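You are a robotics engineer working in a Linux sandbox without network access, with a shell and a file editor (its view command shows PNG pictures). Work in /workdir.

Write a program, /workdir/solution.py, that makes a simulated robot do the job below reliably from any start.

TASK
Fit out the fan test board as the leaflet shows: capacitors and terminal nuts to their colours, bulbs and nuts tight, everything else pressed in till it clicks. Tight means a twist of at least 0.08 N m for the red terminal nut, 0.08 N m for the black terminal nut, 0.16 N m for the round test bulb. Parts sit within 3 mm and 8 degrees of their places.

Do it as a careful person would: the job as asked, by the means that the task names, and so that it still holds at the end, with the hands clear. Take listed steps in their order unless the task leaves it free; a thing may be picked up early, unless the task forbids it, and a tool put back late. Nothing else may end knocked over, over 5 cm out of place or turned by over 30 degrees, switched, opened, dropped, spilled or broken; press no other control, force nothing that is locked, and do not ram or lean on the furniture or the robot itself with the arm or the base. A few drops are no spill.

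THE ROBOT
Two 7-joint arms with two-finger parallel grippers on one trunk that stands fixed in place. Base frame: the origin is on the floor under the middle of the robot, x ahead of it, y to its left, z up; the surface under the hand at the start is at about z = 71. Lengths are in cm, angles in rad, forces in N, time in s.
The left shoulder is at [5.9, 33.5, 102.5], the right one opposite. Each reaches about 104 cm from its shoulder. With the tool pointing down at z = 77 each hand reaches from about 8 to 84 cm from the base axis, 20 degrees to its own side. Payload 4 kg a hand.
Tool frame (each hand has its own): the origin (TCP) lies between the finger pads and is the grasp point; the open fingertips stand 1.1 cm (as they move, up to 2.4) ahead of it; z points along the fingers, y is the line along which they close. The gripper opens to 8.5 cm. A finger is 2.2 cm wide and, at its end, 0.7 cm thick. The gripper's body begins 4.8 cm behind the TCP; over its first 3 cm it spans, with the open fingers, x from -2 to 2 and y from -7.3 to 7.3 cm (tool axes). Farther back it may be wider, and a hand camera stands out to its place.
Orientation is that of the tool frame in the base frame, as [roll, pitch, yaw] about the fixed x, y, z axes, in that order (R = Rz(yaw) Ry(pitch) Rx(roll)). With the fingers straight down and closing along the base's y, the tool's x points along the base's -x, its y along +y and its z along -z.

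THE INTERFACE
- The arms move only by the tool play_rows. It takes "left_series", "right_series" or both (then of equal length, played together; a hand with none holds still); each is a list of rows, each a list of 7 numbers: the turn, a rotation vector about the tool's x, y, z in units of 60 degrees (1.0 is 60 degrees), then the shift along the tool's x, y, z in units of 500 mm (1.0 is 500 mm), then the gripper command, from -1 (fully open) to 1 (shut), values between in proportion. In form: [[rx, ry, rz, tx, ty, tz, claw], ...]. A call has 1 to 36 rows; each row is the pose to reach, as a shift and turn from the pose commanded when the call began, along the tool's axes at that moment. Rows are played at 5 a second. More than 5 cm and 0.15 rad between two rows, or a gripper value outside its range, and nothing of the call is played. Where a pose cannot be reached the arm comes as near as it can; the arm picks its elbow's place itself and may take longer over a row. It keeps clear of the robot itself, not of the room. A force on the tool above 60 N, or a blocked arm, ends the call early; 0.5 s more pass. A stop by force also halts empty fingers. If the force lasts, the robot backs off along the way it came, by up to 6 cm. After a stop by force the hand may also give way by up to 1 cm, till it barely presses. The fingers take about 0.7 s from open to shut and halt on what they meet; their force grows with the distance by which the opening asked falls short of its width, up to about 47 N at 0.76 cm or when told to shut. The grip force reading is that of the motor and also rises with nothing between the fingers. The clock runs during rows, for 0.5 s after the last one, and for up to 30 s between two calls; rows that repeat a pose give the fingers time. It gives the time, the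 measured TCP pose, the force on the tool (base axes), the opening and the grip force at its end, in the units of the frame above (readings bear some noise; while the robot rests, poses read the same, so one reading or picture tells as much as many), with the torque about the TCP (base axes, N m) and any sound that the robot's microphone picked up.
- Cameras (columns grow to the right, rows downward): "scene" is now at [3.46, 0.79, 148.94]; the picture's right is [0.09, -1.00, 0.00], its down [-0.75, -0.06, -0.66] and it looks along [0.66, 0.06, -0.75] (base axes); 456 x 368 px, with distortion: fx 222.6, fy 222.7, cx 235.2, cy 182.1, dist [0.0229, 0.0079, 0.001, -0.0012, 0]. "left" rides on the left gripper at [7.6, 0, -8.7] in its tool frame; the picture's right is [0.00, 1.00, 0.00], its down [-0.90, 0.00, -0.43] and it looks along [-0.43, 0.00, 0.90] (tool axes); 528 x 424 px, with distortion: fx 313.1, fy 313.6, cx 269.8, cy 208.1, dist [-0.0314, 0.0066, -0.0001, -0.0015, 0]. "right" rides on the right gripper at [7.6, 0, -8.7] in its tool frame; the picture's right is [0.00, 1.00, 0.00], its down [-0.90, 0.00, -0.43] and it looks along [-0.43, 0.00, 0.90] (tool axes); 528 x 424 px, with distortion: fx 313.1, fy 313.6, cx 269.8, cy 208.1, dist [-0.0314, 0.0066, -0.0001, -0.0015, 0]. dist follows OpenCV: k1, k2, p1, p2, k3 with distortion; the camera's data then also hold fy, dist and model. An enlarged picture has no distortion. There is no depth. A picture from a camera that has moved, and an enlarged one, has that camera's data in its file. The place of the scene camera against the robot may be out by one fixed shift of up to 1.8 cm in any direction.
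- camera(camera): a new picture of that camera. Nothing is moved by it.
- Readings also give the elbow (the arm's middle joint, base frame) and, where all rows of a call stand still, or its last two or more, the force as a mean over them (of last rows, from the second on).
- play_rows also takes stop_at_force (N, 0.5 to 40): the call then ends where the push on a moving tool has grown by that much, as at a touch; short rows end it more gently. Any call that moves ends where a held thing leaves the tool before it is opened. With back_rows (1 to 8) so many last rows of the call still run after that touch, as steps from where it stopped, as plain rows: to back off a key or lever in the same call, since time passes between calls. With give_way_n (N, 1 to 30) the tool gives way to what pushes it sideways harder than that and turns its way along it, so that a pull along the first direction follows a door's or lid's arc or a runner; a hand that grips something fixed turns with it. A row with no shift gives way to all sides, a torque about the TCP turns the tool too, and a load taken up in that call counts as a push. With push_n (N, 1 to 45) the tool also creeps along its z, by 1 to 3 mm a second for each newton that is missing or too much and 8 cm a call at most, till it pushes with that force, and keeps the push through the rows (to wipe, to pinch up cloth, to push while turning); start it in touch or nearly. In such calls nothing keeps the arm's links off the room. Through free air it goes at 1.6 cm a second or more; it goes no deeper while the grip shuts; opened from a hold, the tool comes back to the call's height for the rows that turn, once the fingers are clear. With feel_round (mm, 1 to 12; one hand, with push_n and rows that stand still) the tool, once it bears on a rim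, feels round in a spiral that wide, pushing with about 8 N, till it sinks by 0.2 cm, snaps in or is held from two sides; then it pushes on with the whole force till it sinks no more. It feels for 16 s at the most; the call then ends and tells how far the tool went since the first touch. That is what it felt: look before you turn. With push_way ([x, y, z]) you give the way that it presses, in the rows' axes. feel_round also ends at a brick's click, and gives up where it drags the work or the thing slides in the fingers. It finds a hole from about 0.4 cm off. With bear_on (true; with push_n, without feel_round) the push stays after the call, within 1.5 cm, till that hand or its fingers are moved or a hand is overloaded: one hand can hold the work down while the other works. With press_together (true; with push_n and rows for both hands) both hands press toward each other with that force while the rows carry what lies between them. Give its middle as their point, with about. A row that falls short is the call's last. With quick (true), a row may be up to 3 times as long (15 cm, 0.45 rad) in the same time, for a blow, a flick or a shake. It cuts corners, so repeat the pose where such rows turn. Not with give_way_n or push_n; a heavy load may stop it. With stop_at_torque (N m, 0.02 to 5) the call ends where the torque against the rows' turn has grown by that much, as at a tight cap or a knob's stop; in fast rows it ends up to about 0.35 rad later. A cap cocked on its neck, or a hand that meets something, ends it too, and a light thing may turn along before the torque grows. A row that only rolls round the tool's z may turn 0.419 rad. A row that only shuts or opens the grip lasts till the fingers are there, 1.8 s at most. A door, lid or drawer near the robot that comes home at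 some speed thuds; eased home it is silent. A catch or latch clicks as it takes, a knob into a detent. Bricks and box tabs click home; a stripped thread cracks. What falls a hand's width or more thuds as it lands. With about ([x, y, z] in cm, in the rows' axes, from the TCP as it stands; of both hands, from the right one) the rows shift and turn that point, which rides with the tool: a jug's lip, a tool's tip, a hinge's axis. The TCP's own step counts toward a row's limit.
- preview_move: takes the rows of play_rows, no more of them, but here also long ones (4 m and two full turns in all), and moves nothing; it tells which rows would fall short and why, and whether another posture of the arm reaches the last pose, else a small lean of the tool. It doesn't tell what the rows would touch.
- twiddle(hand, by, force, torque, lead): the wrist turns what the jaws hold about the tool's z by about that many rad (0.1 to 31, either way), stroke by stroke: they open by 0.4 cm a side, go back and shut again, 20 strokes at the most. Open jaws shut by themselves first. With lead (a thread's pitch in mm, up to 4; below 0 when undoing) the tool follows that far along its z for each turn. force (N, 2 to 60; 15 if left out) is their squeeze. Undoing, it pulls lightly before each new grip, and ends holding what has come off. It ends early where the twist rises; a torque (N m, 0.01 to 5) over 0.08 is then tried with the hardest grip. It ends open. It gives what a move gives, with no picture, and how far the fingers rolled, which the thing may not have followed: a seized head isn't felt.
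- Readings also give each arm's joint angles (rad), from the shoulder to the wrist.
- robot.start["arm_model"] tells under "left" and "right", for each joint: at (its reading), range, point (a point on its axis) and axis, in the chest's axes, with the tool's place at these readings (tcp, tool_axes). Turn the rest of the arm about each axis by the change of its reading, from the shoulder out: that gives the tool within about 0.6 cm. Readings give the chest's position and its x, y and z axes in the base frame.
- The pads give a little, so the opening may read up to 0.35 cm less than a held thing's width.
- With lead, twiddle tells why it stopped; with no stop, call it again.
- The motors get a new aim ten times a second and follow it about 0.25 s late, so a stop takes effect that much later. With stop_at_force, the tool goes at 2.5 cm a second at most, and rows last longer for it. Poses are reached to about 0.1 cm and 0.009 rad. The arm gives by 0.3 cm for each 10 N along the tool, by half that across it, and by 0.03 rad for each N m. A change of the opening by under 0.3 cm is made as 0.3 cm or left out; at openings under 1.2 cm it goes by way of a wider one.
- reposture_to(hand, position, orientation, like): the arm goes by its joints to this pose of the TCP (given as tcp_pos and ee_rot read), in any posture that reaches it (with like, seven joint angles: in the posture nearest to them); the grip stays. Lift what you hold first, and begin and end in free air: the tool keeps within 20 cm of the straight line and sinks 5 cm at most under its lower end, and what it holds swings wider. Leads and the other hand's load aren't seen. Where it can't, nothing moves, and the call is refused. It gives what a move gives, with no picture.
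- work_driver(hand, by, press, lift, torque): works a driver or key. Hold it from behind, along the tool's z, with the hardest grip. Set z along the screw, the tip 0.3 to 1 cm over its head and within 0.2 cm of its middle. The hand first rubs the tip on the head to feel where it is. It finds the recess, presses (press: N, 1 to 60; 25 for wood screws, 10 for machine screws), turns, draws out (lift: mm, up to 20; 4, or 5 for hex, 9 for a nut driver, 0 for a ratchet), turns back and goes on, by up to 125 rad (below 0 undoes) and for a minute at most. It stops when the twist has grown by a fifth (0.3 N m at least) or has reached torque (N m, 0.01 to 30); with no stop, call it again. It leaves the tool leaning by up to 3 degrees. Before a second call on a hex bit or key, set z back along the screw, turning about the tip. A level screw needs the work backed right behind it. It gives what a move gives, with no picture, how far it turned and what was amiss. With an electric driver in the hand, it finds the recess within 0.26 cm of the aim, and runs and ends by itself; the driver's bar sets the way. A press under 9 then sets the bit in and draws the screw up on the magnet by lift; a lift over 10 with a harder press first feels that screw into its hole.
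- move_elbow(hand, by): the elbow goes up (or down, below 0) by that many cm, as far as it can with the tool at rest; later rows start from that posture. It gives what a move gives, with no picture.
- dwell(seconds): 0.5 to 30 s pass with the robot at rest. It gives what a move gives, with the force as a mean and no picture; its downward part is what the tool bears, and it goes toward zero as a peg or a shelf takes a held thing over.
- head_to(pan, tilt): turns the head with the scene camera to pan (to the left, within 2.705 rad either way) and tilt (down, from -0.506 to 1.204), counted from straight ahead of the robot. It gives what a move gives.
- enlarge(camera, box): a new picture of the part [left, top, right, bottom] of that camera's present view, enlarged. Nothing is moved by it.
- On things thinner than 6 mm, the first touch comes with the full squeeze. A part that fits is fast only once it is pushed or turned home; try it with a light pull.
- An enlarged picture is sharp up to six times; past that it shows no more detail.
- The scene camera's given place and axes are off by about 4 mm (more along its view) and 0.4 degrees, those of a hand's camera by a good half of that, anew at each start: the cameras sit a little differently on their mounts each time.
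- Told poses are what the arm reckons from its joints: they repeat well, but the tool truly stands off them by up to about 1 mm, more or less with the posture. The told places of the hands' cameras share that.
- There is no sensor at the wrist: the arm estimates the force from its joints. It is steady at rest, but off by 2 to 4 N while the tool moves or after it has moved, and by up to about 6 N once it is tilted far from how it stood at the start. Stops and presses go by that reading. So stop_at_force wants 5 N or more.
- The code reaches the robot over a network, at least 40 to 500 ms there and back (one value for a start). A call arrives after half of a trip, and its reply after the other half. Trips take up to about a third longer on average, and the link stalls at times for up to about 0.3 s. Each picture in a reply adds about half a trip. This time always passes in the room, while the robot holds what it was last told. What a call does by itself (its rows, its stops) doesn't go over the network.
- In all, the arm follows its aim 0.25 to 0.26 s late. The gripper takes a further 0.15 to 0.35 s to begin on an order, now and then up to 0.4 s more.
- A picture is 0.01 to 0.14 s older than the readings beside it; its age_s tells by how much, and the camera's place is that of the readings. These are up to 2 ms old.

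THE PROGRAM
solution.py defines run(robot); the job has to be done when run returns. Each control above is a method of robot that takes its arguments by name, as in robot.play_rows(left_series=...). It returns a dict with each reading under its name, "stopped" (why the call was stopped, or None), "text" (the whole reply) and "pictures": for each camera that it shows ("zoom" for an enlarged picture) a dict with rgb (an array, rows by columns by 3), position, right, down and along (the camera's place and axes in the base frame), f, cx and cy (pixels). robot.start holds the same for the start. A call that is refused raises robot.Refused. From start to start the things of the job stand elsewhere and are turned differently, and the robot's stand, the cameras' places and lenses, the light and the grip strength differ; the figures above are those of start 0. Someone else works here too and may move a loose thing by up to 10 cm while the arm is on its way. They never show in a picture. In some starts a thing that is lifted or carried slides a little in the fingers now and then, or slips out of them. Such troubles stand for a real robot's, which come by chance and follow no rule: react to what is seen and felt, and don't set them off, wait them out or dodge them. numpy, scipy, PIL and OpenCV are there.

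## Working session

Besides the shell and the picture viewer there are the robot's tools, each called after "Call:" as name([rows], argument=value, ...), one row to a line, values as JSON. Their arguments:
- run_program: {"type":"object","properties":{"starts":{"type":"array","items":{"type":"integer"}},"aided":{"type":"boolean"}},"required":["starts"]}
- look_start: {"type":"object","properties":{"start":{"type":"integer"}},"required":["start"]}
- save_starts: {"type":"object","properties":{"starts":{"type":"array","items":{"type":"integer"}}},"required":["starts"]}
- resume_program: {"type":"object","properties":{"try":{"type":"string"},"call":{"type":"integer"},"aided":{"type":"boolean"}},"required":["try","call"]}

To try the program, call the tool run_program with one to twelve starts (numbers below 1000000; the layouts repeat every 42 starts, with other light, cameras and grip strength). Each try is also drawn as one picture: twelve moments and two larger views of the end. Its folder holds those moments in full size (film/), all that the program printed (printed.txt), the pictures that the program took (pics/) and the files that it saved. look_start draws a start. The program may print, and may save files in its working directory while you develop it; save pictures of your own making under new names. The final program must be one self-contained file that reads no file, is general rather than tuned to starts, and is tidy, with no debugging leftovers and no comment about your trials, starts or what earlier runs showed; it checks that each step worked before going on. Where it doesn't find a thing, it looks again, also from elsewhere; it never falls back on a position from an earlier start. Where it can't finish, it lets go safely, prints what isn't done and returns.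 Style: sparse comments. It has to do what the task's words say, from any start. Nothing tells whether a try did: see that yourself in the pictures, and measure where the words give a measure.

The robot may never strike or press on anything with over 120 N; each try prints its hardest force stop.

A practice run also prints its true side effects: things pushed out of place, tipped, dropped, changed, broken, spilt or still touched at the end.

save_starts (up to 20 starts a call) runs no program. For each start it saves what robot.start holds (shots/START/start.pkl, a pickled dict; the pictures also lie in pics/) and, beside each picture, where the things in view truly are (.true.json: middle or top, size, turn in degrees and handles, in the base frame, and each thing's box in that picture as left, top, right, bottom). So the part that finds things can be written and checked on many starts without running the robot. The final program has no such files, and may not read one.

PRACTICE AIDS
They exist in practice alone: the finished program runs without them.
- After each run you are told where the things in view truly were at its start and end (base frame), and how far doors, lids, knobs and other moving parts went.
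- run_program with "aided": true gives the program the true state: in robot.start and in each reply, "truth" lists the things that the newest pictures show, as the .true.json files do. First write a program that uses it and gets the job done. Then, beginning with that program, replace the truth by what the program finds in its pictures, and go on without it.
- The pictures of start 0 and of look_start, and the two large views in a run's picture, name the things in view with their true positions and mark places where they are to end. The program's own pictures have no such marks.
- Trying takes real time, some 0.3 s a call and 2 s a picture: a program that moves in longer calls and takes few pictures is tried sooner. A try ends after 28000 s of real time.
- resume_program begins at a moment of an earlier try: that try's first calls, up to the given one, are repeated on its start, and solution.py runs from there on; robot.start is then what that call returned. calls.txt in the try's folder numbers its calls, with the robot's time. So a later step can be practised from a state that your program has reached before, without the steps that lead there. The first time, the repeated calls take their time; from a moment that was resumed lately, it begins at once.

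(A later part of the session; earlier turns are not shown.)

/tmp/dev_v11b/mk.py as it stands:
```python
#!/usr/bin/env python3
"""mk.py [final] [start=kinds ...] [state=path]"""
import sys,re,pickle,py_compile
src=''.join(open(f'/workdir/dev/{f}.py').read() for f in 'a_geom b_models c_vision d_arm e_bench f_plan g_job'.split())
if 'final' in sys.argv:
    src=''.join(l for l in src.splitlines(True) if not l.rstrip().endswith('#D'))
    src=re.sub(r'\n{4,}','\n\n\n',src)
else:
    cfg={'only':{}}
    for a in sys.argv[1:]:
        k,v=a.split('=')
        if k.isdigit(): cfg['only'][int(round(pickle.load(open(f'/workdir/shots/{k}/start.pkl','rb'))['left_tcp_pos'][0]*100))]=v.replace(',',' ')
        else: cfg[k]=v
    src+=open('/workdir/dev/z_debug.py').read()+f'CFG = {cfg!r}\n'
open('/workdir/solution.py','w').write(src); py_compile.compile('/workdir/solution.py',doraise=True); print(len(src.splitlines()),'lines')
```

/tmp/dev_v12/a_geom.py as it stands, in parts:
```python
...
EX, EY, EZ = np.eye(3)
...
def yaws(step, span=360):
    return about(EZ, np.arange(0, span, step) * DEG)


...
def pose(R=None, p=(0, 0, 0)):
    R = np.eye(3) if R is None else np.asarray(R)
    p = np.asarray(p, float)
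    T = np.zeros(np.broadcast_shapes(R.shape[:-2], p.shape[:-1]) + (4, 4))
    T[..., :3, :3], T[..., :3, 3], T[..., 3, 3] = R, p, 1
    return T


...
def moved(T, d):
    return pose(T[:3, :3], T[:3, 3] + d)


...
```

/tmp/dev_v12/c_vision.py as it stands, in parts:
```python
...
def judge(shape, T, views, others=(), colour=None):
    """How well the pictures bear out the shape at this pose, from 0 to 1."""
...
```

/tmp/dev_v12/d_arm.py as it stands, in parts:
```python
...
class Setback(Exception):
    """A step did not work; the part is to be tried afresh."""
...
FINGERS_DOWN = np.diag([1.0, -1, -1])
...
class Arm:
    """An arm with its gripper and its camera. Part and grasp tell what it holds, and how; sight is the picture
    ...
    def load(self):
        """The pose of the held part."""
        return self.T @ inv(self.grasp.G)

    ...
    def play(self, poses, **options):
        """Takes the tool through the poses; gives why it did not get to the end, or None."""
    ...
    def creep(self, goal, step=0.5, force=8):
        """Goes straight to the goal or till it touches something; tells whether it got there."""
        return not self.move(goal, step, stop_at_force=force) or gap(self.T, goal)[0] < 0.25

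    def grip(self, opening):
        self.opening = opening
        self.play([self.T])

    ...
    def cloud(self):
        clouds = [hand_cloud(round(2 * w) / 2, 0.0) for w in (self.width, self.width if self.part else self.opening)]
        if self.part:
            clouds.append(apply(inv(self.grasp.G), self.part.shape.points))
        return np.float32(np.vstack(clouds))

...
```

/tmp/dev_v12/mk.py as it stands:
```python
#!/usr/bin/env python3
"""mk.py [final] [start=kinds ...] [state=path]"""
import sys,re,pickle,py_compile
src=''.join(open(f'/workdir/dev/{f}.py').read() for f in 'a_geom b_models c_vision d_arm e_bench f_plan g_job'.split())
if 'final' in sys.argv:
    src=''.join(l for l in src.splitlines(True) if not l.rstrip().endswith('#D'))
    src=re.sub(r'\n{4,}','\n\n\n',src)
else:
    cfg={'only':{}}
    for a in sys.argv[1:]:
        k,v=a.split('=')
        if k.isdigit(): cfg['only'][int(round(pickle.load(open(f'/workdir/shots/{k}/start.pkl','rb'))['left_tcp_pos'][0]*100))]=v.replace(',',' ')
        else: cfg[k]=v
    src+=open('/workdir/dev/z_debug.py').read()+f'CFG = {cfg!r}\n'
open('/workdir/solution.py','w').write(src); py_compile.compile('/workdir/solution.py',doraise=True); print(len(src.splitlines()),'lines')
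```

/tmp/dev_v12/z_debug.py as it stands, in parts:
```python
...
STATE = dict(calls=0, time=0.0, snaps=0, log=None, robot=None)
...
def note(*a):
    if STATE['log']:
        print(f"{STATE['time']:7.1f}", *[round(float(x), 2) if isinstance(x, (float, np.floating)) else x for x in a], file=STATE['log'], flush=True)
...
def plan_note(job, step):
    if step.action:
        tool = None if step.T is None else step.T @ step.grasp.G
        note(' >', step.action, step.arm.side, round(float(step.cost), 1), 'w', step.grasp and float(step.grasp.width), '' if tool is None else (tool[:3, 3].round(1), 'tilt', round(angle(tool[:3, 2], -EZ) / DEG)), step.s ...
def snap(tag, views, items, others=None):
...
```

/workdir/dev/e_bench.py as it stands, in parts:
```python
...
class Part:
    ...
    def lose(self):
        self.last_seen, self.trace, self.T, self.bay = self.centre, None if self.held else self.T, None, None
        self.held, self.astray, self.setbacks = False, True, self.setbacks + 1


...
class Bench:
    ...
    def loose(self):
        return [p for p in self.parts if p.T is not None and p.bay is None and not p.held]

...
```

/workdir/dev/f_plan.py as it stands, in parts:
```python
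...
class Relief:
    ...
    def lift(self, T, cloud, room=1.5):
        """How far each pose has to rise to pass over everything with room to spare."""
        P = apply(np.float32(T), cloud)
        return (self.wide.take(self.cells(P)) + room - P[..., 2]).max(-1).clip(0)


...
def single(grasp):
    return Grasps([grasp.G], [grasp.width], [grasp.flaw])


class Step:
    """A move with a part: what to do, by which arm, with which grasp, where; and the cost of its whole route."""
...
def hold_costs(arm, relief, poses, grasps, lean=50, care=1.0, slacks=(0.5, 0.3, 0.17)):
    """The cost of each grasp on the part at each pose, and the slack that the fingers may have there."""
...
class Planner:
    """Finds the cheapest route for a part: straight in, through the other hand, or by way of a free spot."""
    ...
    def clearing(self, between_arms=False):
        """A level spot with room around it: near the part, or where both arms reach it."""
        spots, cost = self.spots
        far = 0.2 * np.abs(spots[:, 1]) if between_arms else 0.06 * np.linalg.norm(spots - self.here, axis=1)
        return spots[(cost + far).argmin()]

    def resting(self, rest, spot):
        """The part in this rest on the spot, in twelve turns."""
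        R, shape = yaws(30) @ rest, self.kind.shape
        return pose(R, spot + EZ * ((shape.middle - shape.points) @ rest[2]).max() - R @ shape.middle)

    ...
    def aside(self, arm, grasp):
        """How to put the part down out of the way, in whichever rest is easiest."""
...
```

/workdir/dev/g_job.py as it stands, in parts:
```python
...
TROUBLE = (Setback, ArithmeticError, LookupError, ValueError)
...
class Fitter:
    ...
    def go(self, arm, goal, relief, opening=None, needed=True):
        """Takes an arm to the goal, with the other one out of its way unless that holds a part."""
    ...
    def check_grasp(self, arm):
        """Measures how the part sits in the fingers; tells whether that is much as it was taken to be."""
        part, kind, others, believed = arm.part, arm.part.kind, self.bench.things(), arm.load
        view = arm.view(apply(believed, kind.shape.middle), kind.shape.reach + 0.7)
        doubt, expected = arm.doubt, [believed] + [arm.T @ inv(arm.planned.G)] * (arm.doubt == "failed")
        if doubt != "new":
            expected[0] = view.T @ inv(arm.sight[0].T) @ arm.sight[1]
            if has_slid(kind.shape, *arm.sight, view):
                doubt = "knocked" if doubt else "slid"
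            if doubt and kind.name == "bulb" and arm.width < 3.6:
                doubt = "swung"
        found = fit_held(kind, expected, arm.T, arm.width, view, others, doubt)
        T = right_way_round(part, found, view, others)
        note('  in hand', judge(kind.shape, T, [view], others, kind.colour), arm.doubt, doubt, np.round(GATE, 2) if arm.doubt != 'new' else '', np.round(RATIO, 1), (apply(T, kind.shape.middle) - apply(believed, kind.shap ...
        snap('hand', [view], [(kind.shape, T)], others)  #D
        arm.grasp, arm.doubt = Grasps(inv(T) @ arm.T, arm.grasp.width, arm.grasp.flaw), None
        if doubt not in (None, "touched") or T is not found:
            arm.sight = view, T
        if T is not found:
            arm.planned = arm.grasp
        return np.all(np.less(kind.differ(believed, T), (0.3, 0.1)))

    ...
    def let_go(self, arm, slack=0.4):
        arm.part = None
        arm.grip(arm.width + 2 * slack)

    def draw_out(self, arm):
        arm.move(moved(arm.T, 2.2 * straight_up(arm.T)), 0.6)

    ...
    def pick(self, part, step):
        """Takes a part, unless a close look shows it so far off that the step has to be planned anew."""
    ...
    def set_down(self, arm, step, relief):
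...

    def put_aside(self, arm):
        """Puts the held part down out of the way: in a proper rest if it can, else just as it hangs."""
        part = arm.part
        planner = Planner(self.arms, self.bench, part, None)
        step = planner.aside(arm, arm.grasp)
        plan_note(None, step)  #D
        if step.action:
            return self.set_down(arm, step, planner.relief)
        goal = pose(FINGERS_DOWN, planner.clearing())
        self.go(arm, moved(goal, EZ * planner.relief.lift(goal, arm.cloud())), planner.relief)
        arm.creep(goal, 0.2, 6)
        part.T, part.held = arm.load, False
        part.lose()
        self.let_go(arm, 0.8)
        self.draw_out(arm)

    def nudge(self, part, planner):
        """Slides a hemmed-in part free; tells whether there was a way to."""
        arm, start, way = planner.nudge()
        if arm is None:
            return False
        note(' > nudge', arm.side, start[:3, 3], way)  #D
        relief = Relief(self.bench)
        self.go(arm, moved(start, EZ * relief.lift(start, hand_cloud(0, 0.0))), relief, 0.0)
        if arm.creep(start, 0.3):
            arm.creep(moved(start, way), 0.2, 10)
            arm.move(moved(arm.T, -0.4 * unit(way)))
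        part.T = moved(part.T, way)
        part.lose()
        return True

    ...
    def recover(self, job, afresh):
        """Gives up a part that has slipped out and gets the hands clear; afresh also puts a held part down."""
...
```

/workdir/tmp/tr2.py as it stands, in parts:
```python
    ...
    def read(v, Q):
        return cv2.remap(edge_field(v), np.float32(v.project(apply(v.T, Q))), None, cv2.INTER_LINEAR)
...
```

```bash
cd /workdir && python3 - <<'E'
p='dev/g_job.py'; s=open(p).read()
old=s[s.index("    def put_aside(self, arm):"):s.index("    def nudge(self, part, planner):")]
new='''    def put_aside(self, arm):
        """Puts the held part down out of the way, in a proper rest if it can."""
        planner = Planner(self.arms, self.bench, arm.part, None)
        step = planner.aside(arm, arm.grasp)
        plan_note(None, step)  #D
        if step.action:
            self.set_down(arm, step, planner.relief)
        else:
            self.unload(arm)

    def unload(self, arm):
        """Lowers the held part onto a clearing just as it hangs; it has to be sought there afterwards."""
        part = arm.part
        planner = Planner(self.arms, self.bench, part, None)
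        goal = pose(FINGERS_DOWN, planner.clearing())
        self.go(arm, moved(goal, EZ * planner.relief.lift(goal, arm.cloud())), planner.relief)
        arm.creep(goal, 0.2, 6)
        part.T, part.held = arm.load, False
        part.lose()
        self.let_go(arm, 0.8)
        self.draw_out(arm)

'''
s=s.replace(old,new)
s=s.replace('''        snap('hand', [view], [(kind.shape, T)], others)  #D
''','''        snap('hand', [view], [(kind.shape, T)], others)  #D
        if doubt == "slid" and judge(kind.shape, T, [view], others, kind.colour) < 0.07:
            self.unload(arm)
            raise Setback(f"the {kind.name} is not to be seen between the pads")
''')
open(p,'w').write(s)
p='dev/z_debug.py'; s=open(p).read()
if 'INJECT' not in s:
    s+='''# INJECT
RNG = np.random.default_rng()
_work, _travel = Fitter.work, Arm.travel
def topple(self, job):
    part = next(p for p in self.bench.loose() if p.kind is job.kind)
    planner = Planner(self.arms, self.bench, part, job)
    rests = [r for r in job.kind.rests if abs(r[2, 2]) < 0.5]
    best = (np.inf,)
    for arm in self.arms:
        poses = part.T @ job.kind.twins
        cost, slack = hold_costs(arm, planner.relief, poses, planner.grasps)
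        twin = cost.argmin(0); cost, slack = cost.min(0), slack[twin, np.arange(len(twin))]
        use = np.nonzero(np.isfinite(cost) & (planner.grasps.G[:, 2, 2] > -0.9) & (planner.grasps.G[:, 2, 2] < 0))[0]
        use = use[np.argsort(cost[use])][:150]
        for k in use[::3]:
            grasp = planner.grasps[k]
            spun = rests[0] @ yaws(5); P = planner.resting(spun[(spun[:, 2] @ grasp.G[:3, 2]).argmin()], planner.clearing())
            c = hold_costs(arm, planner.relief, P, single(grasp), 62, slacks=(0.5,))[0][:, 0] + RNG.uniform(0, 0.5, len(P))
            best = min(best, (c.min() + cost[k], arm, grasp, poses[twin[k]], slack[k], P[c.argmin()]), key=first_of)
    note('INJECT topple', job.kind.name, best[0])
    if np.isfinite(best[0]):
        _, arm, grasp, T, slack, goal = best
        self.pick(part, Step(1, 'shift', arm, grasp, T, slack))
        if part.held:
            self.set_down(arm, Step(1, 'set down', arm, grasp, goal), planner.relief)
            part.lose(); part.bad_holds = []
def work(self, job):
    STATE['drop'] = None
    if not hasattr(job, 'injected'):
        job.injected = True
        if job.kind.family in CFG.get('topple', '') and RNG.random() < 0.7:
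            try: topple(self, job)
            except TROUBLE: note('INJECT failed', traceback.format_exc()); self.recover(job, True)
        elif RNG.random() < float(CFG.get('drop', 0)) and job.kind.name != 'bulb':
            STATE['drop'] = int(RNG.random() < 0.4)
    _work(self, job)
def travel(self, goal, relief):
    if self.part and STATE.get('drop') is not None:
        STATE['drop'] -= 1
        if STATE['drop'] < 0:
            STATE['drop'] = None
            path = self.path(goal, relief)
            self.play(path[:int(RNG.uniform(0.2, 1) * len(path)) + 1])
            note('INJECT drop', self.part.kind.name, self.load[:3, 3], self.load[:3, 2])
            self.grip(self.width + 1.5)
    return _travel(self, goal, relief)
Fitter.work, Arm.travel = work, travel
'''
open(p,'w').write(s)
E
python3 dev/mk.py topple=nut,knob drop=0.3
```

```text
2769 lines
```

Call:
run_program(starts=[28,3,12,21,33,39])

```text
start 28: the program ran to its end; ended at 3878 s after 2151 calls; force stops 0; side effects: none; picture: runs/041_start28/film.png
truly, at the start (base frame, cm): fan test board middle [55.5, -11.0, 74.7], turned -90.0 degrees; white rocker module middle [51.2, -32.2, 73.3], turned -90.0 degrees; white rocker module middle [48.2, -39.1, 72.9], turned -162.0 degrees; white rocker module middle [54.8, -46.4, 72.9], turned -180.0 degrees; white rocker module middle [35.9, -44.4, 72.9], turned 177.0 degrees; cream regulator module middle [38.6, -35.2, 73.7], turned 12.0 degrees; black regulator knob middle [39.4, -20.3, 71.9], turned 174.0 degrees; red neon lens middle [44.0, -40.5, 72.6], turned -56.0 degrees; white test capacitor middle [60.1, -34.7, 73.0], turned -30.0 degrees; yellow test capacitor middle [65.6, -50.0, 72.2], turned 167.0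 degrees; blue test capacitor middle [66.5, -38.3, 72.2], turned -112.0 degrees; green test capacitor middle [68.7, -35.6, 72.2], turned 84.0 degrees; porcelain fuse carrier middle [49.7, 27.5, 73.7], turned -90.0 degrees; porcelain fuse carrier middle [36.9, 5.4, 72.5], turned -109.0 degrees; porcelain fuse carrier middle [45.5, 14.9, 72.8], turned 10.0 degrees; black shorting link middle [37.1, 29.0, 72.5], turned 171.0 degrees
truly, at the end (base frame, cm): fan test board middle [55.2, -10.8, 74.7], turned -91.0 degrees; white rocker module middle [55.0, -24.1, 76.0], turned -91.0 degrees; white rocker module middle [55.2, -11.2, 76.0], turned -91.0 degrees; white rocker module middle [55.2, -15.5, 76.0], turned 90.0 degrees; white rocker module middle [55.1, -19.8, 76.0], turned -91.0 degrees; cream regulator module middle [55.3, 0.4, 76.3], turned -91.0 degrees; black regulator knob middle [55.3, 0.4, 78.0], turned 65.0 degrees; red neon lens middle [55.3, -5.8, 75.9], turned 14.0 degrees; white test capacitor middle [62.4, -11.3, 77.9], turned -158.0 degrees; yellow test capacitor middle [62.4, -15.6, 77.9], turned -39.0 degrees; blue test capacitor middle [62.3, -19.9, 77.9], turned -129.0 degrees; green test capacitor middle [62.3, -24.2, 78.0], turned -81.0 degrees; porcelain fuse carrier middle [48.1, -6.1, 77.7], turned -91.0 degrees; porcelain fuse carrier middle [48.2, -1.9, 77.6], turned 89.0 degrees; porcelain fuse carrier middle [48.2, 2.3, 77.6], turned 89.0 degrees; black shorting link middle [48.0, -15.4, 76.3], turned 90.0 degrees

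start 3: the program ran to its end; ended at 5465 s after 3066 calls; force stops 0; side effects: none; picture: runs/041_start3/film.png
truly, at the start (base frame, cm): fan test board middle [70.5, -1.0, 74.7], turned -90.0 degrees; white rocker module middle [63.6, -26.3, 72.9], turned -79.0 degrees; white rocker module middle [56.9, -26.2, 72.9], turned -6.0 degrees; white rocker module middle [67.1, -34.2, 72.9], turned -95.0 degrees; white rocker module middle [70.1, -41.1, 72.9], turned 11.0 degrees; cream regulator module middle [52.3, -16.6, 73.4], turned 37.0 degrees; black regulator knob middle [61.6, -34.1, 72.7], turned -127.0 degrees; red neon lens middle [51.7, -29.7, 72.6], turned 70.0 degrees; white test capacitor middle [88.2, -29.3, 72.2], turned 0.0 degrees; yellow test capacitor middle [73.3, -31.4, 73.0], turned 120.0 degrees; blue test capacitor middle [79.4, -33.4, 72.6], turned 54.0 degrees; green test capacitor middle [81.6, -19.5, 72.2], turned 2.0 degrees; porcelain fuse carrier middle [64.7, 37.5, 73.7], turned -90.0 degrees; porcelain fuse carrier middle [52.1, 20.6, 72.8], turned -176.0 degrees; porcelain fuse carrier middle [61.6, 22.3, 72.8], turned 142.0 degrees; black shorting link middle [53.4, 36.9, 72.5], turned 130.0 degrees
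truly, at the end (base frame, cm): fan test board middle [70.2, -0.9, 74.7], turned -91.0 degrees; white rocker module middle [70.2, -1.3, 76.0], turned 89.0 degrees; white rocker module middle [70.1, -9.9, 75.9], turned 89.0 degrees; white rocker module middle [70.0, -14.2, 75.9], turned -91.0 degrees; white rocker module middle [70.1, -5.6, 76.0], turned 90.0 degrees; cream regulator module middle [70.3, 10.3, 76.3], turned 89.0 degrees; black regulator knob middle [70.3, 10.3, 78.0], turned 139.0 degrees; white test capacitor middle [77.4, -1.4, 77.9], turned -67.0 degrees; yellow test capacitor middle [77.3, -5.7, 77.9], turned -64.0 degrees; blue test capacitor middle [77.3, -10.0, 77.9], turned 20.0 degrees; green test capacitor middle [77.2, -14.3, 77.9], turned 52.0 degrees; porcelain fuse carrier middle [63.1, 3.8, 77.7], turned 89.0 degrees; porcelain fuse carrier middle [63.1, 8.0, 77.6], turned 89.0 degrees; porcelain fuse carrier middle [63.2, 12.2, 77.7], turned -91.0 degrees; black shorting link middle [63.0, -5.5, 76.3], turned 90.0 degrees; black shorting link middle [63.0, -1.2, 76.3], turned -90.0 degrees

start 12: the program ran to its end; ended at 3290 s after 1530 calls; force stops 1, the hardest at 60 N; side effects: panel cap yellow on the floor; picture: runs/041_start12/film.png
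truly, at the start (base frame, cm): fan test board middle [70.5, 9.0, 74.7], turned -90.0 degrees; white rocker module middle [53.6, -25.8, 72.9], turned -78.0 degrees; white rocker module middle [67.0, -15.2, 72.9], turned -61.0 degrees; white rocker module middle [63.9, -25.5, 72.9], turned -54.0 degrees; white rocker module middle [69.3, -35.9, 72.6], turned -103.0 degrees; cream regulator module middle [60.5, -18.6, 73.7], turned 98.0 degrees; black regulator knob middle [53.6, -2.1, 71.9], turned 49.0 degrees; red neon lens middle [61.3, -10.6, 72.6], turned 13.0 degrees; white test capacitor middle [74.8, -22.8, 73.0], turned -127.0 degrees; yellow test capacitor middle [72.4, -18.4, 73.0], turned 177.0 degrees; blue test capacitor middle [85.2, -16.8, 72.2], turned 62.0 degrees; green test capacitor middle [76.6, -28.9, 73.0], turned -153.0 degrees; porcelain fuse carrier middle [64.7, 47.5, 73.7], turned -90.0 degrees; porcelain fuse carrier middle [59.8, 43.7, 72.9], turned -36.0 degrees; porcelain fuse carrier middle [64.7, 31.5, 73.7], turned -90.0 degrees; black shorting link middle [60.2, 49.3, 72.5], turned -10.0 degrees
truly, at the end (base frame, cm): fan test board middle [70.5, 9.0, 74.7], turned -90.0 degrees; white rocker module middle [70.5, -4.3, 75.9], turned 90.0 degrees; white rocker module middle [70.5, 4.3, 76.0], turned -90.0 degrees; white rocker module middle [70.5, 8.6, 76.0], turned 90.0 degrees; white rocker module middle [70.5, 0.0, 76.0], turned -90.0 degrees; cream regulator module middle [70.5, 20.2, 76.3], turned 90.0 degrees; black regulator knob middle [70.5, 20.2, 78.0], turned -138.0 degrees; red neon lens middle [70.5, 14.0, 75.9], turned -116.0 degrees; white test capacitor middle [77.7, 8.6, 77.9], turned 77.0 degrees; yellow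 test capacitor middle [57.5, 5.3, 1.2], turned 90.0 degrees; blue test capacitor middle [77.7, 0.0, 77.9], turned -134.0 degrees; green test capacitor middle [77.7, -4.3, 77.9], turned 41.0 degrees; porcelain fuse carrier middle [63.3, 13.6, 77.7], turned 90.0 degrees; porcelain fuse carrier middle [63.3, 22.0, 77.7], turned -90.0 degrees; porcelain fuse carrier middle [63.3, 17.8, 77.7], turned -90.0 degrees; black shorting link middle [63.3, 8.6, 76.3], turned 90.0 degrees

start 21: the program ran to its end; ended at 2570 s after 1280 calls; force stops 0; side effects: none; picture: runs/041_start21/film.png
truly, at the start (base frame, cm): fan test board middle [65.5, 4.0, 74.7], turned -90.0 degrees; white rocker module middle [61.2, -17.2, 73.3], turned -90.0 degrees; white rocker module middle [62.5, -23.8, 72.9], turned 178.0 degrees; white rocker module middle [58.7, -28.0, 72.9], turned 170.0 degrees; white rocker module middle [50.9, -38.4, 72.9], turned -113.0 degrees; cream regulator module middle [51.0, -14.6, 73.7], turned 97.0 degrees; black regulator knob middle [48.3, -8.5, 71.9], turned 19.0 degrees; red neon lens middle [46.8, -30.8, 72.6], turned 47.0 degrees; white test capacitor middle [78.3, -27.6, 72.2], turned -130.0 degrees; yellow test capacitor middle [77.8, -16.5, 72.2], turned -145.0 degrees; blue test capacitor middle [69.6, -29.1, 73.0], turned -42.0 degrees; green test capacitor middle [68.5, -16.2, 73.0], turned -91.0 degrees; porcelain fuse carrier middle [56.5, 41.2, 73.0], turned -179.0 degrees; porcelain fuse carrier middle [46.8, 31.4, 72.8], turned -52.0 degrees; porcelain fuse carrier middle [48.4, 40.0, 72.8], turned -54.0 degrees; black shorting link middle [51.2, 44.0, 73.6], turned -88.0 degrees
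truly, at the end (base frame, cm): fan test board middle [65.4, 4.0, 74.7], turned -90.0 degrees; white rocker module middle [65.4, 3.6, 76.0], turned 90.0 degrees; white rocker module middle [65.4, -0.7, 76.0], turned 90.0 degrees; white rocker module middle [65.4, -5.0, 76.0], turned 90.0 degrees; white rocker module middle [65.4, -9.3, 76.0], turned -90.0 degrees; cream regulator module middle [65.5, 15.2, 76.3], turned 90.0 degrees; black regulator knob middle [65.5, 15.2, 78.0], turned 31.0 degrees; red neon lens middle [65.4, 9.0, 75.9], turned 107.0 degrees; white test capacitor middle [72.6, 3.6, 78.0], turned 177.0 degrees; yellow test capacitor middle [72.6, -0.8, 77.9], turned -156.0 degrees; blue test capacitor middle [72.6, -5.0, 77.9], turned -138.0 degrees; green test capacitor middle [72.6, -9.4, 77.9], turned -109.0 degrees; porcelain fuse carrier middle [58.3, 17.0, 77.7], turned 90.0 degrees; porcelain fuse carrier middle [58.3, 8.6, 77.7], turned 90.0 degrees; porcelain fuse carrier middle [58.3, 12.8, 77.7], turned 90.0 degrees; black shorting link middle [58.2, 3.6, 76.3], turned -90.0 degrees

start 33: the program ran to its end; ended at 3851 s after 2208 calls; force stops 0; side effects: none; picture: runs/041_start33/film.png
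truly, at the start (base frame, cm): fan test board middle [60.5, 9.0, 74.7], turned -90.0 degrees; white rocker module middle [43.3, -2.2, 72.1], turned -30.0 degrees; white rocker module middle [41.5, -16.9, 72.9], turned 175.0 degrees; white rocker module middle [48.7, -15.4, 72.9], turned -29.0 degrees; white rocker module middle [40.8, -25.8, 72.9], turned 169.0 degrees; cream regulator module middle [42.3, -7.6, 73.4], turned 0.0 degrees; black regulator knob middle [61.1, -13.6, 72.7], turned -141.0 degrees; red neon lens middle [50.8, -27.8, 72.6], turned 110.0 degrees; white test capacitor middle [69.1, -20.6, 72.7], turned -37.0 degrees; yellow test capacitor middle [66.7, -13.7, 73.0], turned -106.0 degrees; blue test capacitor middle [70.7, -11.6, 72.2], turned -89.0 degrees; green test capacitor middle [80.0, -28.0, 72.2], turned 179.0 degrees; porcelain fuse carrier middle [54.9, 35.4, 72.8], turned -118.0 degrees; porcelain fuse carrier middle [52.1, 44.4, 72.8], turned -18.0 degrees; porcelain fuse carrier middle [46.4, 37.6, 72.8], turned -62.0 degrees; black shorting link middle [47.1, 49.7, 73.6], turned -86.0 degrees
truly, at the end (base frame, cm): fan test board middle [60.0, 9.0, 74.7], turned -92.0 degrees; white rocker module middle [59.8, 0.0, 76.0], turned 89.0 degrees; white rocker module middle [60.0, 8.6, 76.0], turned -91.0 degrees; white rocker module middle [59.9, 4.3, 76.0], turned -91.0 degrees; white rocker module middle [59.7, -4.3, 76.0], turned -92.0 degrees; cream regulator module middle [60.3, 20.2, 76.3], turned -92.0 degrees; black regulator knob middle [60.3, 20.2, 78.0], turned 115.0 degrees; white test capacitor middle [67.2, 8.4, 77.9], turned -119.0 degrees; yellow test capacitor middle [67.1, 4.1, 77.9], turned 18.0 degrees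; blue test capacitor middle [67.0, -0.2, 77.9], turned 177.0 degrees; green test capacitor middle [66.9, -4.5, 77.9], turned 44.0 degrees; porcelain fuse carrier middle [53.2, 22.2, 77.7], turned 88.0 degrees; porcelain fuse carrier middle [53.1, 18.0, 77.7], turned -92.0 degrees; porcelain fuse carrier middle [53.0, 13.8, 77.6], turned -92.0 degrees; black shorting link middle [52.8, 8.8, 76.3], turned -91.0 degrees; black shorting link middle [52.7, 4.5, 76.3], turned -93.0 degrees

start 39: the program ran to its end; ended at 4359 s after 2196 calls; force stops 0; side effects: none; picture: runs/041_start39/film.png
truly, at the start (base frame, cm): fan test board middle [55.5, 4.0, 74.7], turned -90.0 degrees; white rocker module middle [48.9, -20.0, 72.9], turned -87.0 degrees; white rocker module middle [40.1, -29.6, 72.9], turned 148.0 degrees; white rocker module middle [40.0, -7.6, 72.1], turned -14.0 degrees; white rocker module middle [34.5, -25.4, 72.5], turned -179.0 degrees; cream regulator module middle [40.3, -16.2, 73.7], turned -135.0 degrees; black regulator knob middle [45.7, -26.8, 72.7], turned -95.0 degrees; red neon lens middle [53.0, -33.8, 72.7], turned 63.0 degrees; white test capacitor middle [62.1, -27.8, 73.0], turned 63.0 degrees; yellow test capacitor middle [65.6, -18.3, 72.2], turned 67.0 degrees; blue test capacitor middle [65.5, -22.7, 72.2], turned 159.0 degrees; green test capacitor middle [60.9, -32.2, 73.0], turned -177.0 degrees; porcelain fuse carrier middle [40.1, 22.4, 72.8], turned -81.0 degrees; porcelain fuse carrier middle [47.4, 36.8, 72.8], turned 77.0 degrees; porcelain fuse carrier middle [49.7, 26.5, 73.7], turned -90.0 degrees; black shorting link middle [41.2, 44.0, 73.6], turned -90.0 degrees
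truly, at the end (base frame, cm): fan test board middle [55.2, 4.0, 74.7], turned -91.0 degrees; white rocker module middle [54.9, -9.3, 75.9], turned 88.0 degrees; white rocker module middle [55.1, -0.7, 76.0], turned 89.0 degrees; white rocker module middle [55.2, 3.6, 75.9], turned -92.0 degrees; white rocker module middle [55.0, -5.0, 76.0], turned 89.0 degrees; cream regulator module middle [55.5, 15.2, 76.3], turned -91.0 degrees; black regulator knob middle [55.5, 15.2, 78.0], turned 24.0 degrees; white test capacitor middle [62.4, 3.5, 77.9], turned -131.0 degrees; yellow test capacitor middle [62.3, -0.8, 77.9], turned 48.0 degrees; blue test capacitor middle [62.2, -5.1, 77.9], turned -46.0 degrees; green test capacitor middle [62.1, -9.4, 77.9], turned 86.0 degrees; porcelain fuse carrier middle [48.4, 17.2, 77.6], turned 89.0 degrees; porcelain fuse carrier middle [48.3, 13.0, 77.6], turned 89.0 degrees; porcelain fuse carrier middle [48.2, 8.8, 77.7], turned 89.0 degrees; black shorting link middle [47.9, -0.5, 76.3], turned 89.0 degrees; black shorting link middle [48.0, 3.8, 76.3], turned -92.0 degrees
```

```bash
cd /workdir; for r in runs/041_start*; do echo "#### $r"; grep -E "INJECT|SETBACK|Not done|Traceback|END" $r/log.txt | cut -c1-150; done
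```

```text
#### runs/041_start12
  221.8 INJECT drop rocker [ 68.47 -15.32  78.57] [0.   0.76 0.65]
  223.2 SETBACK the rocker slipped
  328.4 INJECT drop rocker [ 69.42 -28.31  74.96] [-0.66  0.69  0.31]
  329.8 SETBACK the rocker slipped
  597.8 INJECT topple knob 4.1
  796.6 SETBACK the knob does not go in
  886.4 SETBACK the knob does not go in
 1060.5 INJECT drop lens [66.77  3.76 78.94] [0.08 0.18 0.98]
 1061.8 SETBACK the lens slipped
 1286.0 INJECT drop yellow capacitor [62.68 -2.7  87.45] [-0.75  0.65  0.12]
 1287.4 SETBACK the yellow capacitor slipped
 1453.8 SETBACK no yellow capacitor is to be found
 1609.8 SETBACK no yellow capacitor is to be found
 1621.8 SETBACK the blue capacitor is not where it was
 2165.1 INJECT topple red nut 4.35
 3285.4 SETBACK no yellow capacitor is to be found
 3290.0 Not done: yellow capacitor at (7.2, -4.7) on the board (no yellow capacitor is to be found)
 3290.0 END cpu 169 real 3449
#### runs/041_start21
  136.8 INJECT drop rocker [65.52  3.68 78.09] [ 0. -0.  1.]
  138.1 SETBACK the rocker slipped
  433.0 INJECT drop rocker [ 51.64 -31.44  75.5 ] [-0.94  0.15  0.32]
  434.3 SETBACK the rocker slipped
  537.9 INJECT topple knob 5.08
  734.2 INJECT drop lens [ 50.65 -26.31  74.47] [-0.18  0.89  0.41]
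  735.5 SETBACK the lens slipped
  891.7 SETBACK the lens does not stand as it should
 1103.0 INJECT drop yellow capacitor [ 66.24 -14.5   78.19] [0.01 0.26 0.97]
 1104.3 SETBACK the yellow capacitor slipped
 1655.5 INJECT topple red nut 4.27
 1916.8 INJECT topple black nut 4.96
 2569.9 END cpu 140 real 2650
#### runs/041_start28
  137.8 SETBACK the rocker slipped
  143.1 SETBACK the rocker does not go in
  398.1 INJECT drop rocker [ 60.08 -24.47  78.07] [-0.51 -0.01  0.86]
  399.4 SETBACK the rocker slipped
  664.6 INJECT drop lens [55.24 -9.6  79.01] [-0.    0.07  1.  ]
  665.9 SETBACK the lens slipped
  899.1 INJECT drop yellow capacitor [ 57.9  -25.41  79.31] [0.01 0.22 0.98]
  900.4 SETBACK the yellow capacitor slipped
 1165.4 INJECT drop fuse [ 52.56 -30.68  77.  ] [0.13 0.63 0.76]
 1166.7 SETBACK the fuse slipped
 1269.8 SETBACK the fingers missed the fuse
 1298.3 SETBACK the fingers missed the fuse
 1325.8 SETBACK the fingers missed the fuse
 1353.0 SETBACK the fingers missed the fuse
 1458.4 SETBACK the left hand missed the fuse
 1493.8 SETBACK the left hand missed the fuse
 1682.2 INJECT drop black nut [41.09 15.12 73.92] [ 0. -0.  1.]
 1683.4 SETBACK the black nut slipped
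 1806.2 INJECT topple red nut 5.52
 2048.2 INJECT topple black nut 4.7
 2213.2 SETBACK the black nut does not go in
 2244.0 SETBACK the black nut does not go in
 2315.7 SETBACK the black nut does not go in
 2346.0 SETBACK the black nut does not go in
 2430.5 SETBACK the black nut does not go in
 2479.2 SETBACK the black nut does not go in
 2549.3 SETBACK the black nut does not go in
 2579.7 SETBACK the black nut does not go in
 2661.1 SETBACK the black nut does not go in
 2691.8 SETBACK the black nut does not go in
 2763.6 SETBACK the black nut does not go in
 2794.5 SETBACK the black nut does not go in
 2885.7 SETBACK the black nut does not go in
 2919.8 SETBACK the black nut does not go in
 2990.0 SETBACK the black nut does not go in
 3020.4 SETBACK the black nut does not go in
 3444.8 SETBACK the black nut does not go in
 3480.4 SETBACK the black nut does not go in
 3586.2 SETBACK the black nut does not go in
 3616.6 SETBACK the black nut does not go in
 3730.4 SETBACK the black nut does not go in
 3762.0 SETBACK the black nut does not go in
 3830.3 SETBACK the black nut does not go in
 3861.0 SETBACK the black nut does not go in
 3877.7 Not done: black nut at (-7.2, -13.5) on the board (the black nut does not go in)
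 3877.7 END cpu 225 real 4268
#### runs/041_start3
  176.3 SETBACK the rocker slipped
  207.4 SETBACK the rocker already stands in its place
  251.3 INJECT drop rocker [ 56.28 -23.03  75.64] [-0.83 -0.56 -0.04]
  252.6 SETBACK the rocker slipped
  355.2 SETBACK the fingers missed the rocker
  604.6 INJECT drop regulator [65.69 -0.23 78.98] [-0.01  0.05  1.  ]
  605.9 SETBACK the regulator slipped
  680.3 INJECT topple knob 5.44
  848.7 SETBACK the white capacitor is not where it was
  925.4 INJECT drop white capacitor [ 71.09 -11.7   79.14] [0.03 0.13 0.99]
  926.8 SETBACK the white capacitor slipped
 1370.3 INJECT drop fuse [61.91 -2.12 78.69] [ 0.39 -0.16  0.9 ]
 1371.6 SETBACK the fuse slipped
 1473.0 INJECT drop fuse [ 65.84 -19.62  77.56] [-0.91  0.19  0.37]
 1474.4 SETBACK the fuse slipped
 1731.9 INJECT drop link [62.89 -9.35 80.32] [ 0.11 -0.21  0.97]
 1733.2 SETBACK the link slipped
 1809.2 INJECT topple red nut 4.53
 1989.4 SETBACK the red nut does not go in
 2024.6 SETBACK the red nut does not go in
 2111.2 SETBACK the red nut does not go in
 2149.3 SETBACK the red nut does not go in
 2216.8 SETBACK the red nut does not go in
 2260.6 SETBACK the red nut does not go in
 2342.6 SETBACK the red nut does not go in
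 2377.4 SETBACK the red nut does not go in
 2447.4 SETBACK the red nut does not go in
 2479.3 SETBACK the red nut does not go in
 2569.7 SETBACK the red nut does not go in
 2606.8 SETBACK the red nut does not go in
 2677.0 SETBACK the red nut does not go in
 2710.4 SETBACK the red nut does not go in
 2789.4 SETBACK the red nut does not go in
 2822.3 SETBACK the red nut does not go in
 2835.5 INJECT topple black nut 4.32
 2895.3 SETBACK the black nut is not where it was
 3043.0 SETBACK the black nut does not go in
 3114.0 SETBACK the black nut does not go in
 3148.9 SETBACK the black nut does not go in
 3231.3 SETBACK the black nut does not go in
 3264.9 SETBACK the black nut does not go in
 3335.7 SETBACK the black nut does not go in
 3371.6 SETBACK the black nut does not go in
 3453.5 SETBACK the black nut does not go in
 3489.4 SETBACK the black nut does not go in
 3562.9 SETBACK the black nut does not go in
 3596.2 SETBACK the black nut does not go in
 3691.6 SETBACK the black nut does not go in
 3726.8 SETBACK the black nut does not go in
 3798.2 SETBACK the black nut does not go in
 3835.0 SETBACK the black nut does not go in
 4408.8 SETBACK the red nut does not go in
 4445.5 SETBACK the red nut does not go in
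 4551.0 SETBACK the red nut does not go in
 4587.1 SETBACK the red nut does not go in
 4666.8 SETBACK the red nut does not go in
 4704.7 SETBACK the red nut does not go in
 4812.2 SETBACK the red nut does not go in
 4852.1 SETBACK the red nut does not go in
 4958.7 SETBACK the black nut does not go in
 4994.8 SETBACK the black nut does not go in
 5108.7 SETBACK the black nut does not go in
 5150.1 SETBACK the black nut does not go in
 5237.6 SETBACK the black nut does not go in
 5278.7 SETBACK the black nut does not go in
 5397.1 SETBACK the black nut does not go in
 5437.6 SETBACK the black nut does not go in
 5464.6 Not done: red nut at (-7.2, -9.2) on the board (the red nut does not go in)
 5464.6 Not done: black nut at (-7.2, -13.5) on the board (the black nut does not go in)
 5464.6 END cpu 300 real 6134
#### runs/041_start33
  230.5 INJECT drop rocker [60.61  4.33 78.02] [-0.  0.  1.]
  231.7 SETBACK the rocker slipped
  249.4 SETBACK the rocker already stands in its place
  308.4 INJECT drop rocker [60.68  0.02 77.91] [0. 0. 1.]
  309.4 SETBACK the rocker slipped
  330.4 SETBACK the rocker already stands in its place
  372.6 SETBACK the rocker does not stand as it should
  654.7 SETBACK the rocker slid in the fingers
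  986.7 INJECT drop lens [ 54.54 -24.64  74.21] [-0.23  0.94  0.23]
  987.9 SETBACK the lens slipped
 1014.0 SETBACK the fingers missed the lens
 1042.3 SETBACK the fingers missed the lens
 1202.1 INJECT drop yellow capacitor [ 56.82 -14.09  77.39] [-0.09  0.71  0.7 ]
 1203.7 SETBACK the yellow capacitor slipped
 1297.5 INJECT drop blue capacitor [ 59.29 -14.2   74.49] [-0.1   0.98  0.17]
 1298.8 SETBACK the blue capacitor slipped
 1587.8 INJECT drop fuse [55.94 32.82 75.96] [-0.95  0.3   0.04]
 1588.8 SETBACK the fuse slipped
 2019.3 INJECT topple black nut 4.11
 2220.4 SETBACK the black nut does not go in
 2267.4 SETBACK the black nut does not go in
 2333.8 SETBACK the black nut does not go in
 2362.7 SETBACK the black nut does not go in
 2440.0 SETBACK the black nut does not go in
 2477.8 SETBACK the black nut does not go in
 2543.9 SETBACK the black nut does not go in
 2572.7 SETBACK the black nut does not go in
 2649.8 SETBACK the black nut does not go in
 2679.2 SETBACK the black nut does not go in
 2751.7 SETBACK the black nut does not go in
 2781.1 SETBACK the black nut does not go in
 2870.0 SETBACK the black nut does not go in
 2899.2 SETBACK the black nut does not go in
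 2968.2 SETBACK the black nut does not go in
 2997.1 SETBACK the black nut does not go in
 3420.6 SETBACK the black nut does not go in
 3491.0 SETBACK the black nut does not go in
 3566.4 SETBACK the black nut does not go in
 3595.8 SETBACK the black nut does not go in
 3698.7 SETBACK the black nut does not go in
 3734.1 SETBACK the black nut does not go in
 3801.5 SETBACK the black nut does not go in
 3831.0 SETBACK the black nut does not go in
 3850.8 Not done: black nut at (-7.2, -13.5) on the board (the black nut does not go in)
 3850.8 END cpu 233 real 4345
#### runs/041_start39
  141.3 INJECT drop rocker [ 53.5  -17.52  79.15] [-0.   -0.99  0.17]
  142.7 SETBACK the rocker slipped
  229.9 SETBACK the rocker slipped
  448.2 INJECT drop rocker [53.25 25.95 78.61] [0.15 0.73 0.66]
  449.6 SETBACK the rocker slipped
  994.6 INJECT drop yellow capacitor [61.12  0.06 81.55] [-0.05 -0.07  1.  ]
  996.0 SETBACK the yellow capacitor slipped
 1237.5 INJECT drop green capacitor [ 56.86 -13.81  78.34] [0.19 0.22 0.96]
 1238.9 SETBACK the green capacitor slipped
 1411.2 INJECT drop fuse [51.51 -8.5  80.17] [-0.    0.23  0.97]
 1412.6 SETBACK the fuse slipped
 1692.5 SETBACK the fuse does not go in
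 1780.4 SETBACK the fuse does not go in
 1937.2 INJECT drop link [50.27 27.64 76.73] [-0.   -0.04  1.  ]
 1938.6 SETBACK the link slipped
 2094.4 INJECT drop link [46.8  -7.68 80.41] [ 0.3  -0.18  0.94]
 2095.8 SETBACK the link slipped
 2376.7 INJECT topple black nut 6.27
 2512.3 SETBACK the black nut does not go in
 2546.1 SETBACK the black nut does not go in
 2654.2 SETBACK the black nut does not go in
 2688.8 SETBACK the black nut does not go in
 2768.3 SETBACK the black nut does not go in
 2803.2 SETBACK the black nut does not go in
 2887.1 SETBACK the black nut does not go in
 2921.2 SETBACK the black nut does not go in
 3027.9 SETBACK the black nut does not go in
 3061.4 SETBACK the black nut does not go in
 3149.0 SETBACK the black nut does not go in
 3182.9 SETBACK the black nut does not go in
 3266.5 SETBACK the black nut does not go in
 3299.8 SETBACK the black nut does not go in
 3382.5 SETBACK the black nut does not go in
 3416.7 SETBACK the black nut does not go in
 3884.3 SETBACK the black nut does not go in
 3918.9 SETBACK the black nut does not go in
 4008.6 SETBACK the black nut does not go in
 4046.5 SETBACK the black nut does not go in
 4170.1 SETBACK the black nut does not go in
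 4203.9 SETBACK the black nut does not go in
 4293.8 SETBACK the black nut does not go in
 4338.6 SETBACK the black nut does not go in
 4359.2 Not done: black nut at (-7.2, -13.5) on the board (the black nut does not go in)
 4359.2 END cpu 219 real 4959
```

```bash
cd /workdir && cp tmp/final_v12.py solution.py && python3 - <<'E'
import glob,cv2,numpy as np
def pick(run,t0,t1,tags):
    fs=[f for f in sorted(glob.glob(f'runs/{run}/dbg/*.pkl')) if 'state' not in f and t0<float(f.split('/')[-1].split('_')[0])<t1 and any(t in f for t in tags)]
    return fs
import pickle
rows=[]
for run,t0,t1 in (('041_start3',1809,2000),('041_start21',1655,1830),('041_start28',2048,2220),('041_start21',1916,2090)):
    ims=[]
    for f in pick(run,t0,t1,('pick','hand'))[:30]:
        if 'pick' in f or len(ims)>=4:
            im=cv2.imdecode(pickle.load(open(f,'rb'))['png'],1); im=cv2.resize(im,(300,240)); im=np.uint8(255*(im/255.)**0.7)
            cv2.putText(im,run[9:]+' '+f.split('/')[-1][:-4],(2,14),0,0.45,(0,255,255),1); ims.append(im)
    ims=(ims+[np.zeros((240,300,3),'u1')]*5)[:5]; rows.append(np.hstack(ims))
cv2.imwrite('tmp/a.png',np.vstack(rows))
E
awk '$1>1809 && $1<2030' runs/041_start3/log.txt | cut -c1-170 | head -50
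```

```text
 1809.2 INJECT topple red nut 4.53
 1815.8   sees 0.44 [0.23 0.03]
 1822.3   in hand 0.38 new new  [13.1 14.6 14.1] [0.   0.03 0.05] [ 0.1  0.2 -0.1] 
 1837.4   in hand 0.69 None None [0.65 0.65] [13.9] [-0.   -0.    0.02] [ 0.1  0.4 -0. ] 
 1844.9 ===== 16 red nut at (-7.2, -9.2) on the board cpu 120 real 1943
 1862.7   mat left 0.57 0 [0. 0.]
 1862.7 inspect [52.53 12.2  71.  ] missing []
 1862.7   ways [(9.1, 'red nut'), (10.5, 'red nut')]
 1862.7  > pick right 9.1 w 2.44 (array([51.8, 13.4, 74. ]), 'tilt', 15) 0.5
 1880.6   sees 0.63 [0.11 0.08]
 1887.4   in hand 0.55 new new  [ 2.7 11.7  2.6] [ 0.05 -0.01  0.1 ] [ 0.   3.8 -0.2] SLID
 1889.6  > hand over left 8.2 w 2.44  0.5
 1895.9   in hand 0.63 None None [0.52 0.52] [13.6] [-0.01 -0.    0.01] [ 0.   0.1 -0.1] 
 1908.1   taker sees 0.61 [0.16 0.27 0.07]
 1925.4   in hand 0.49 new new  [13.4 14.1 13.8] [-0.    0.03  0.01] [ 0.1 -0.3  0. ] 
 1925.4  > set down left 5.3 w 2.44 (array([ 61.9, -23.4,  74.6]), 'tilt', 30) 0.5
 1931.9   in hand 0.49 None None [0.47 0.47] [14.2] [-0.01 -0.    0.01] [-0.  -0.2 -0. ] 
 1939.4  > pick right 1.4 w 2.44 (array([ 62.6, -23.9,  74.5]), 'tilt', 0) 0.5
 1950.0   sees 0.56 [0.32 0.02]
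 1956.7   in hand 0.64 new new  [11.3 11.6  8.3] [ 0.03 -0.01 -0.  ] [ 0.   0.4 -0. ] 
 1958.9  > insert right 0.9 w 2.44 (array([63. , -9.9, 78.9]), 'tilt', 0) 0.5
 1961.1   in hand 0.56 None None [0.67 0.67] [11.2] [ 0.01 -0.   -0.01] [ 0.   0.2 -0. ] 
 1961.1   board 0.59 [-0.1  -0.13  0.01] -0.6
 1963.4   in hand 0.53 None None [0.65 0.65] [10.4] [0. 0. 0.] [ 0. -0. -0.] 
 1963.4   board 0.62 [-0.05 -0.07  0.  ] -0.7
 1965.9   aim [ 0.09 -0.1   0.09] 0.18
 1969.7   TOUCH red nut -1.21 of 1.25 [-0.01 -0.02]
 1972.3   in hand 0.54 failed failed [0.64 0.64] [10.3 10.3 10.5  9.7] [-0. -0. -0.] [-0.  0.  0.] 
 1972.3   board 0.62 [ 0.04 -0.05  0.  ] -0.7
 1975.2   aim [0.03 0.01 0.02] 0.42
 1978.9   TOUCH red nut -1.2 of 1.25 [-0.    0.03]
 1981.6   in hand 0.53 failed failed [0.9 0.9] [11.1 10.9 11.4 10.2] [ 0.  0. -0.] [ 0.   0.2 -0. ] 
 1981.6   board 0.63 [ 0.03  0.03 -0.  ] -0.7
 1984.4   aim [ 0.06 -0.04 -0.07] 0.58
 1987.9   TOUCH red nut -1.19 of 1.25 [ 0.01 -0.02]
 1989.4 SETBACK the red nut does not go in
 1991.8   PULL rose 0.5 [-1.1 -0.9 -1.3]
 1991.8  > insert right 0.9 w 2.44 (array([ 62.9, -10.1,  78.9]), 'tilt', 1) 0.5
 1996.3   in hand 0.62 failed failed [0.55 0.55] [10.8 10.9 10.9 10.5] [ 0. -0. -0.] [ 0.   0.1 -0. ] 
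 1996.3   board 0.76 [-0.    0.05 -0.01] -1.1
 1998.8   in hand 0.52 None None [0.81 0.81] [8.5] [ 0.01  0.01 -0.01] [ 0.  0. -0.] 
 1998.8   board 0.72 [ 0.09 -0.03  0.02] -0.7
 2001.4   aim [-0.05  0.05 -0.02] 0.36
 2005.1   TOUCH red nut -1.18 of 1.25 [0.04 0.08]
 2007.7   in hand 0.51 failed failed [0.8 0.8] [10.2  9.2  9.8  9. ] [-0.  0. -0.] [ 0.   0.1 -0. ] 
 2007.7   board 0.65 [-0.03  0.01  0.01] -0.7
 2010.4   aim [ 0.05 -0.03  0.04] 0.13
 2014.2   TOUCH red nut -1.19 of 1.25 [0.01 0.03]
 2016.7   in hand 0.51 failed failed [0.9 0.9] [9.7 8.9 9.6 8.6] [ 0.  0. -0.] [ 0.1  0.1 -0. ] 
 2016.7   board 0.63 [ 0.02 -0.01  0.  ] -0.7
```

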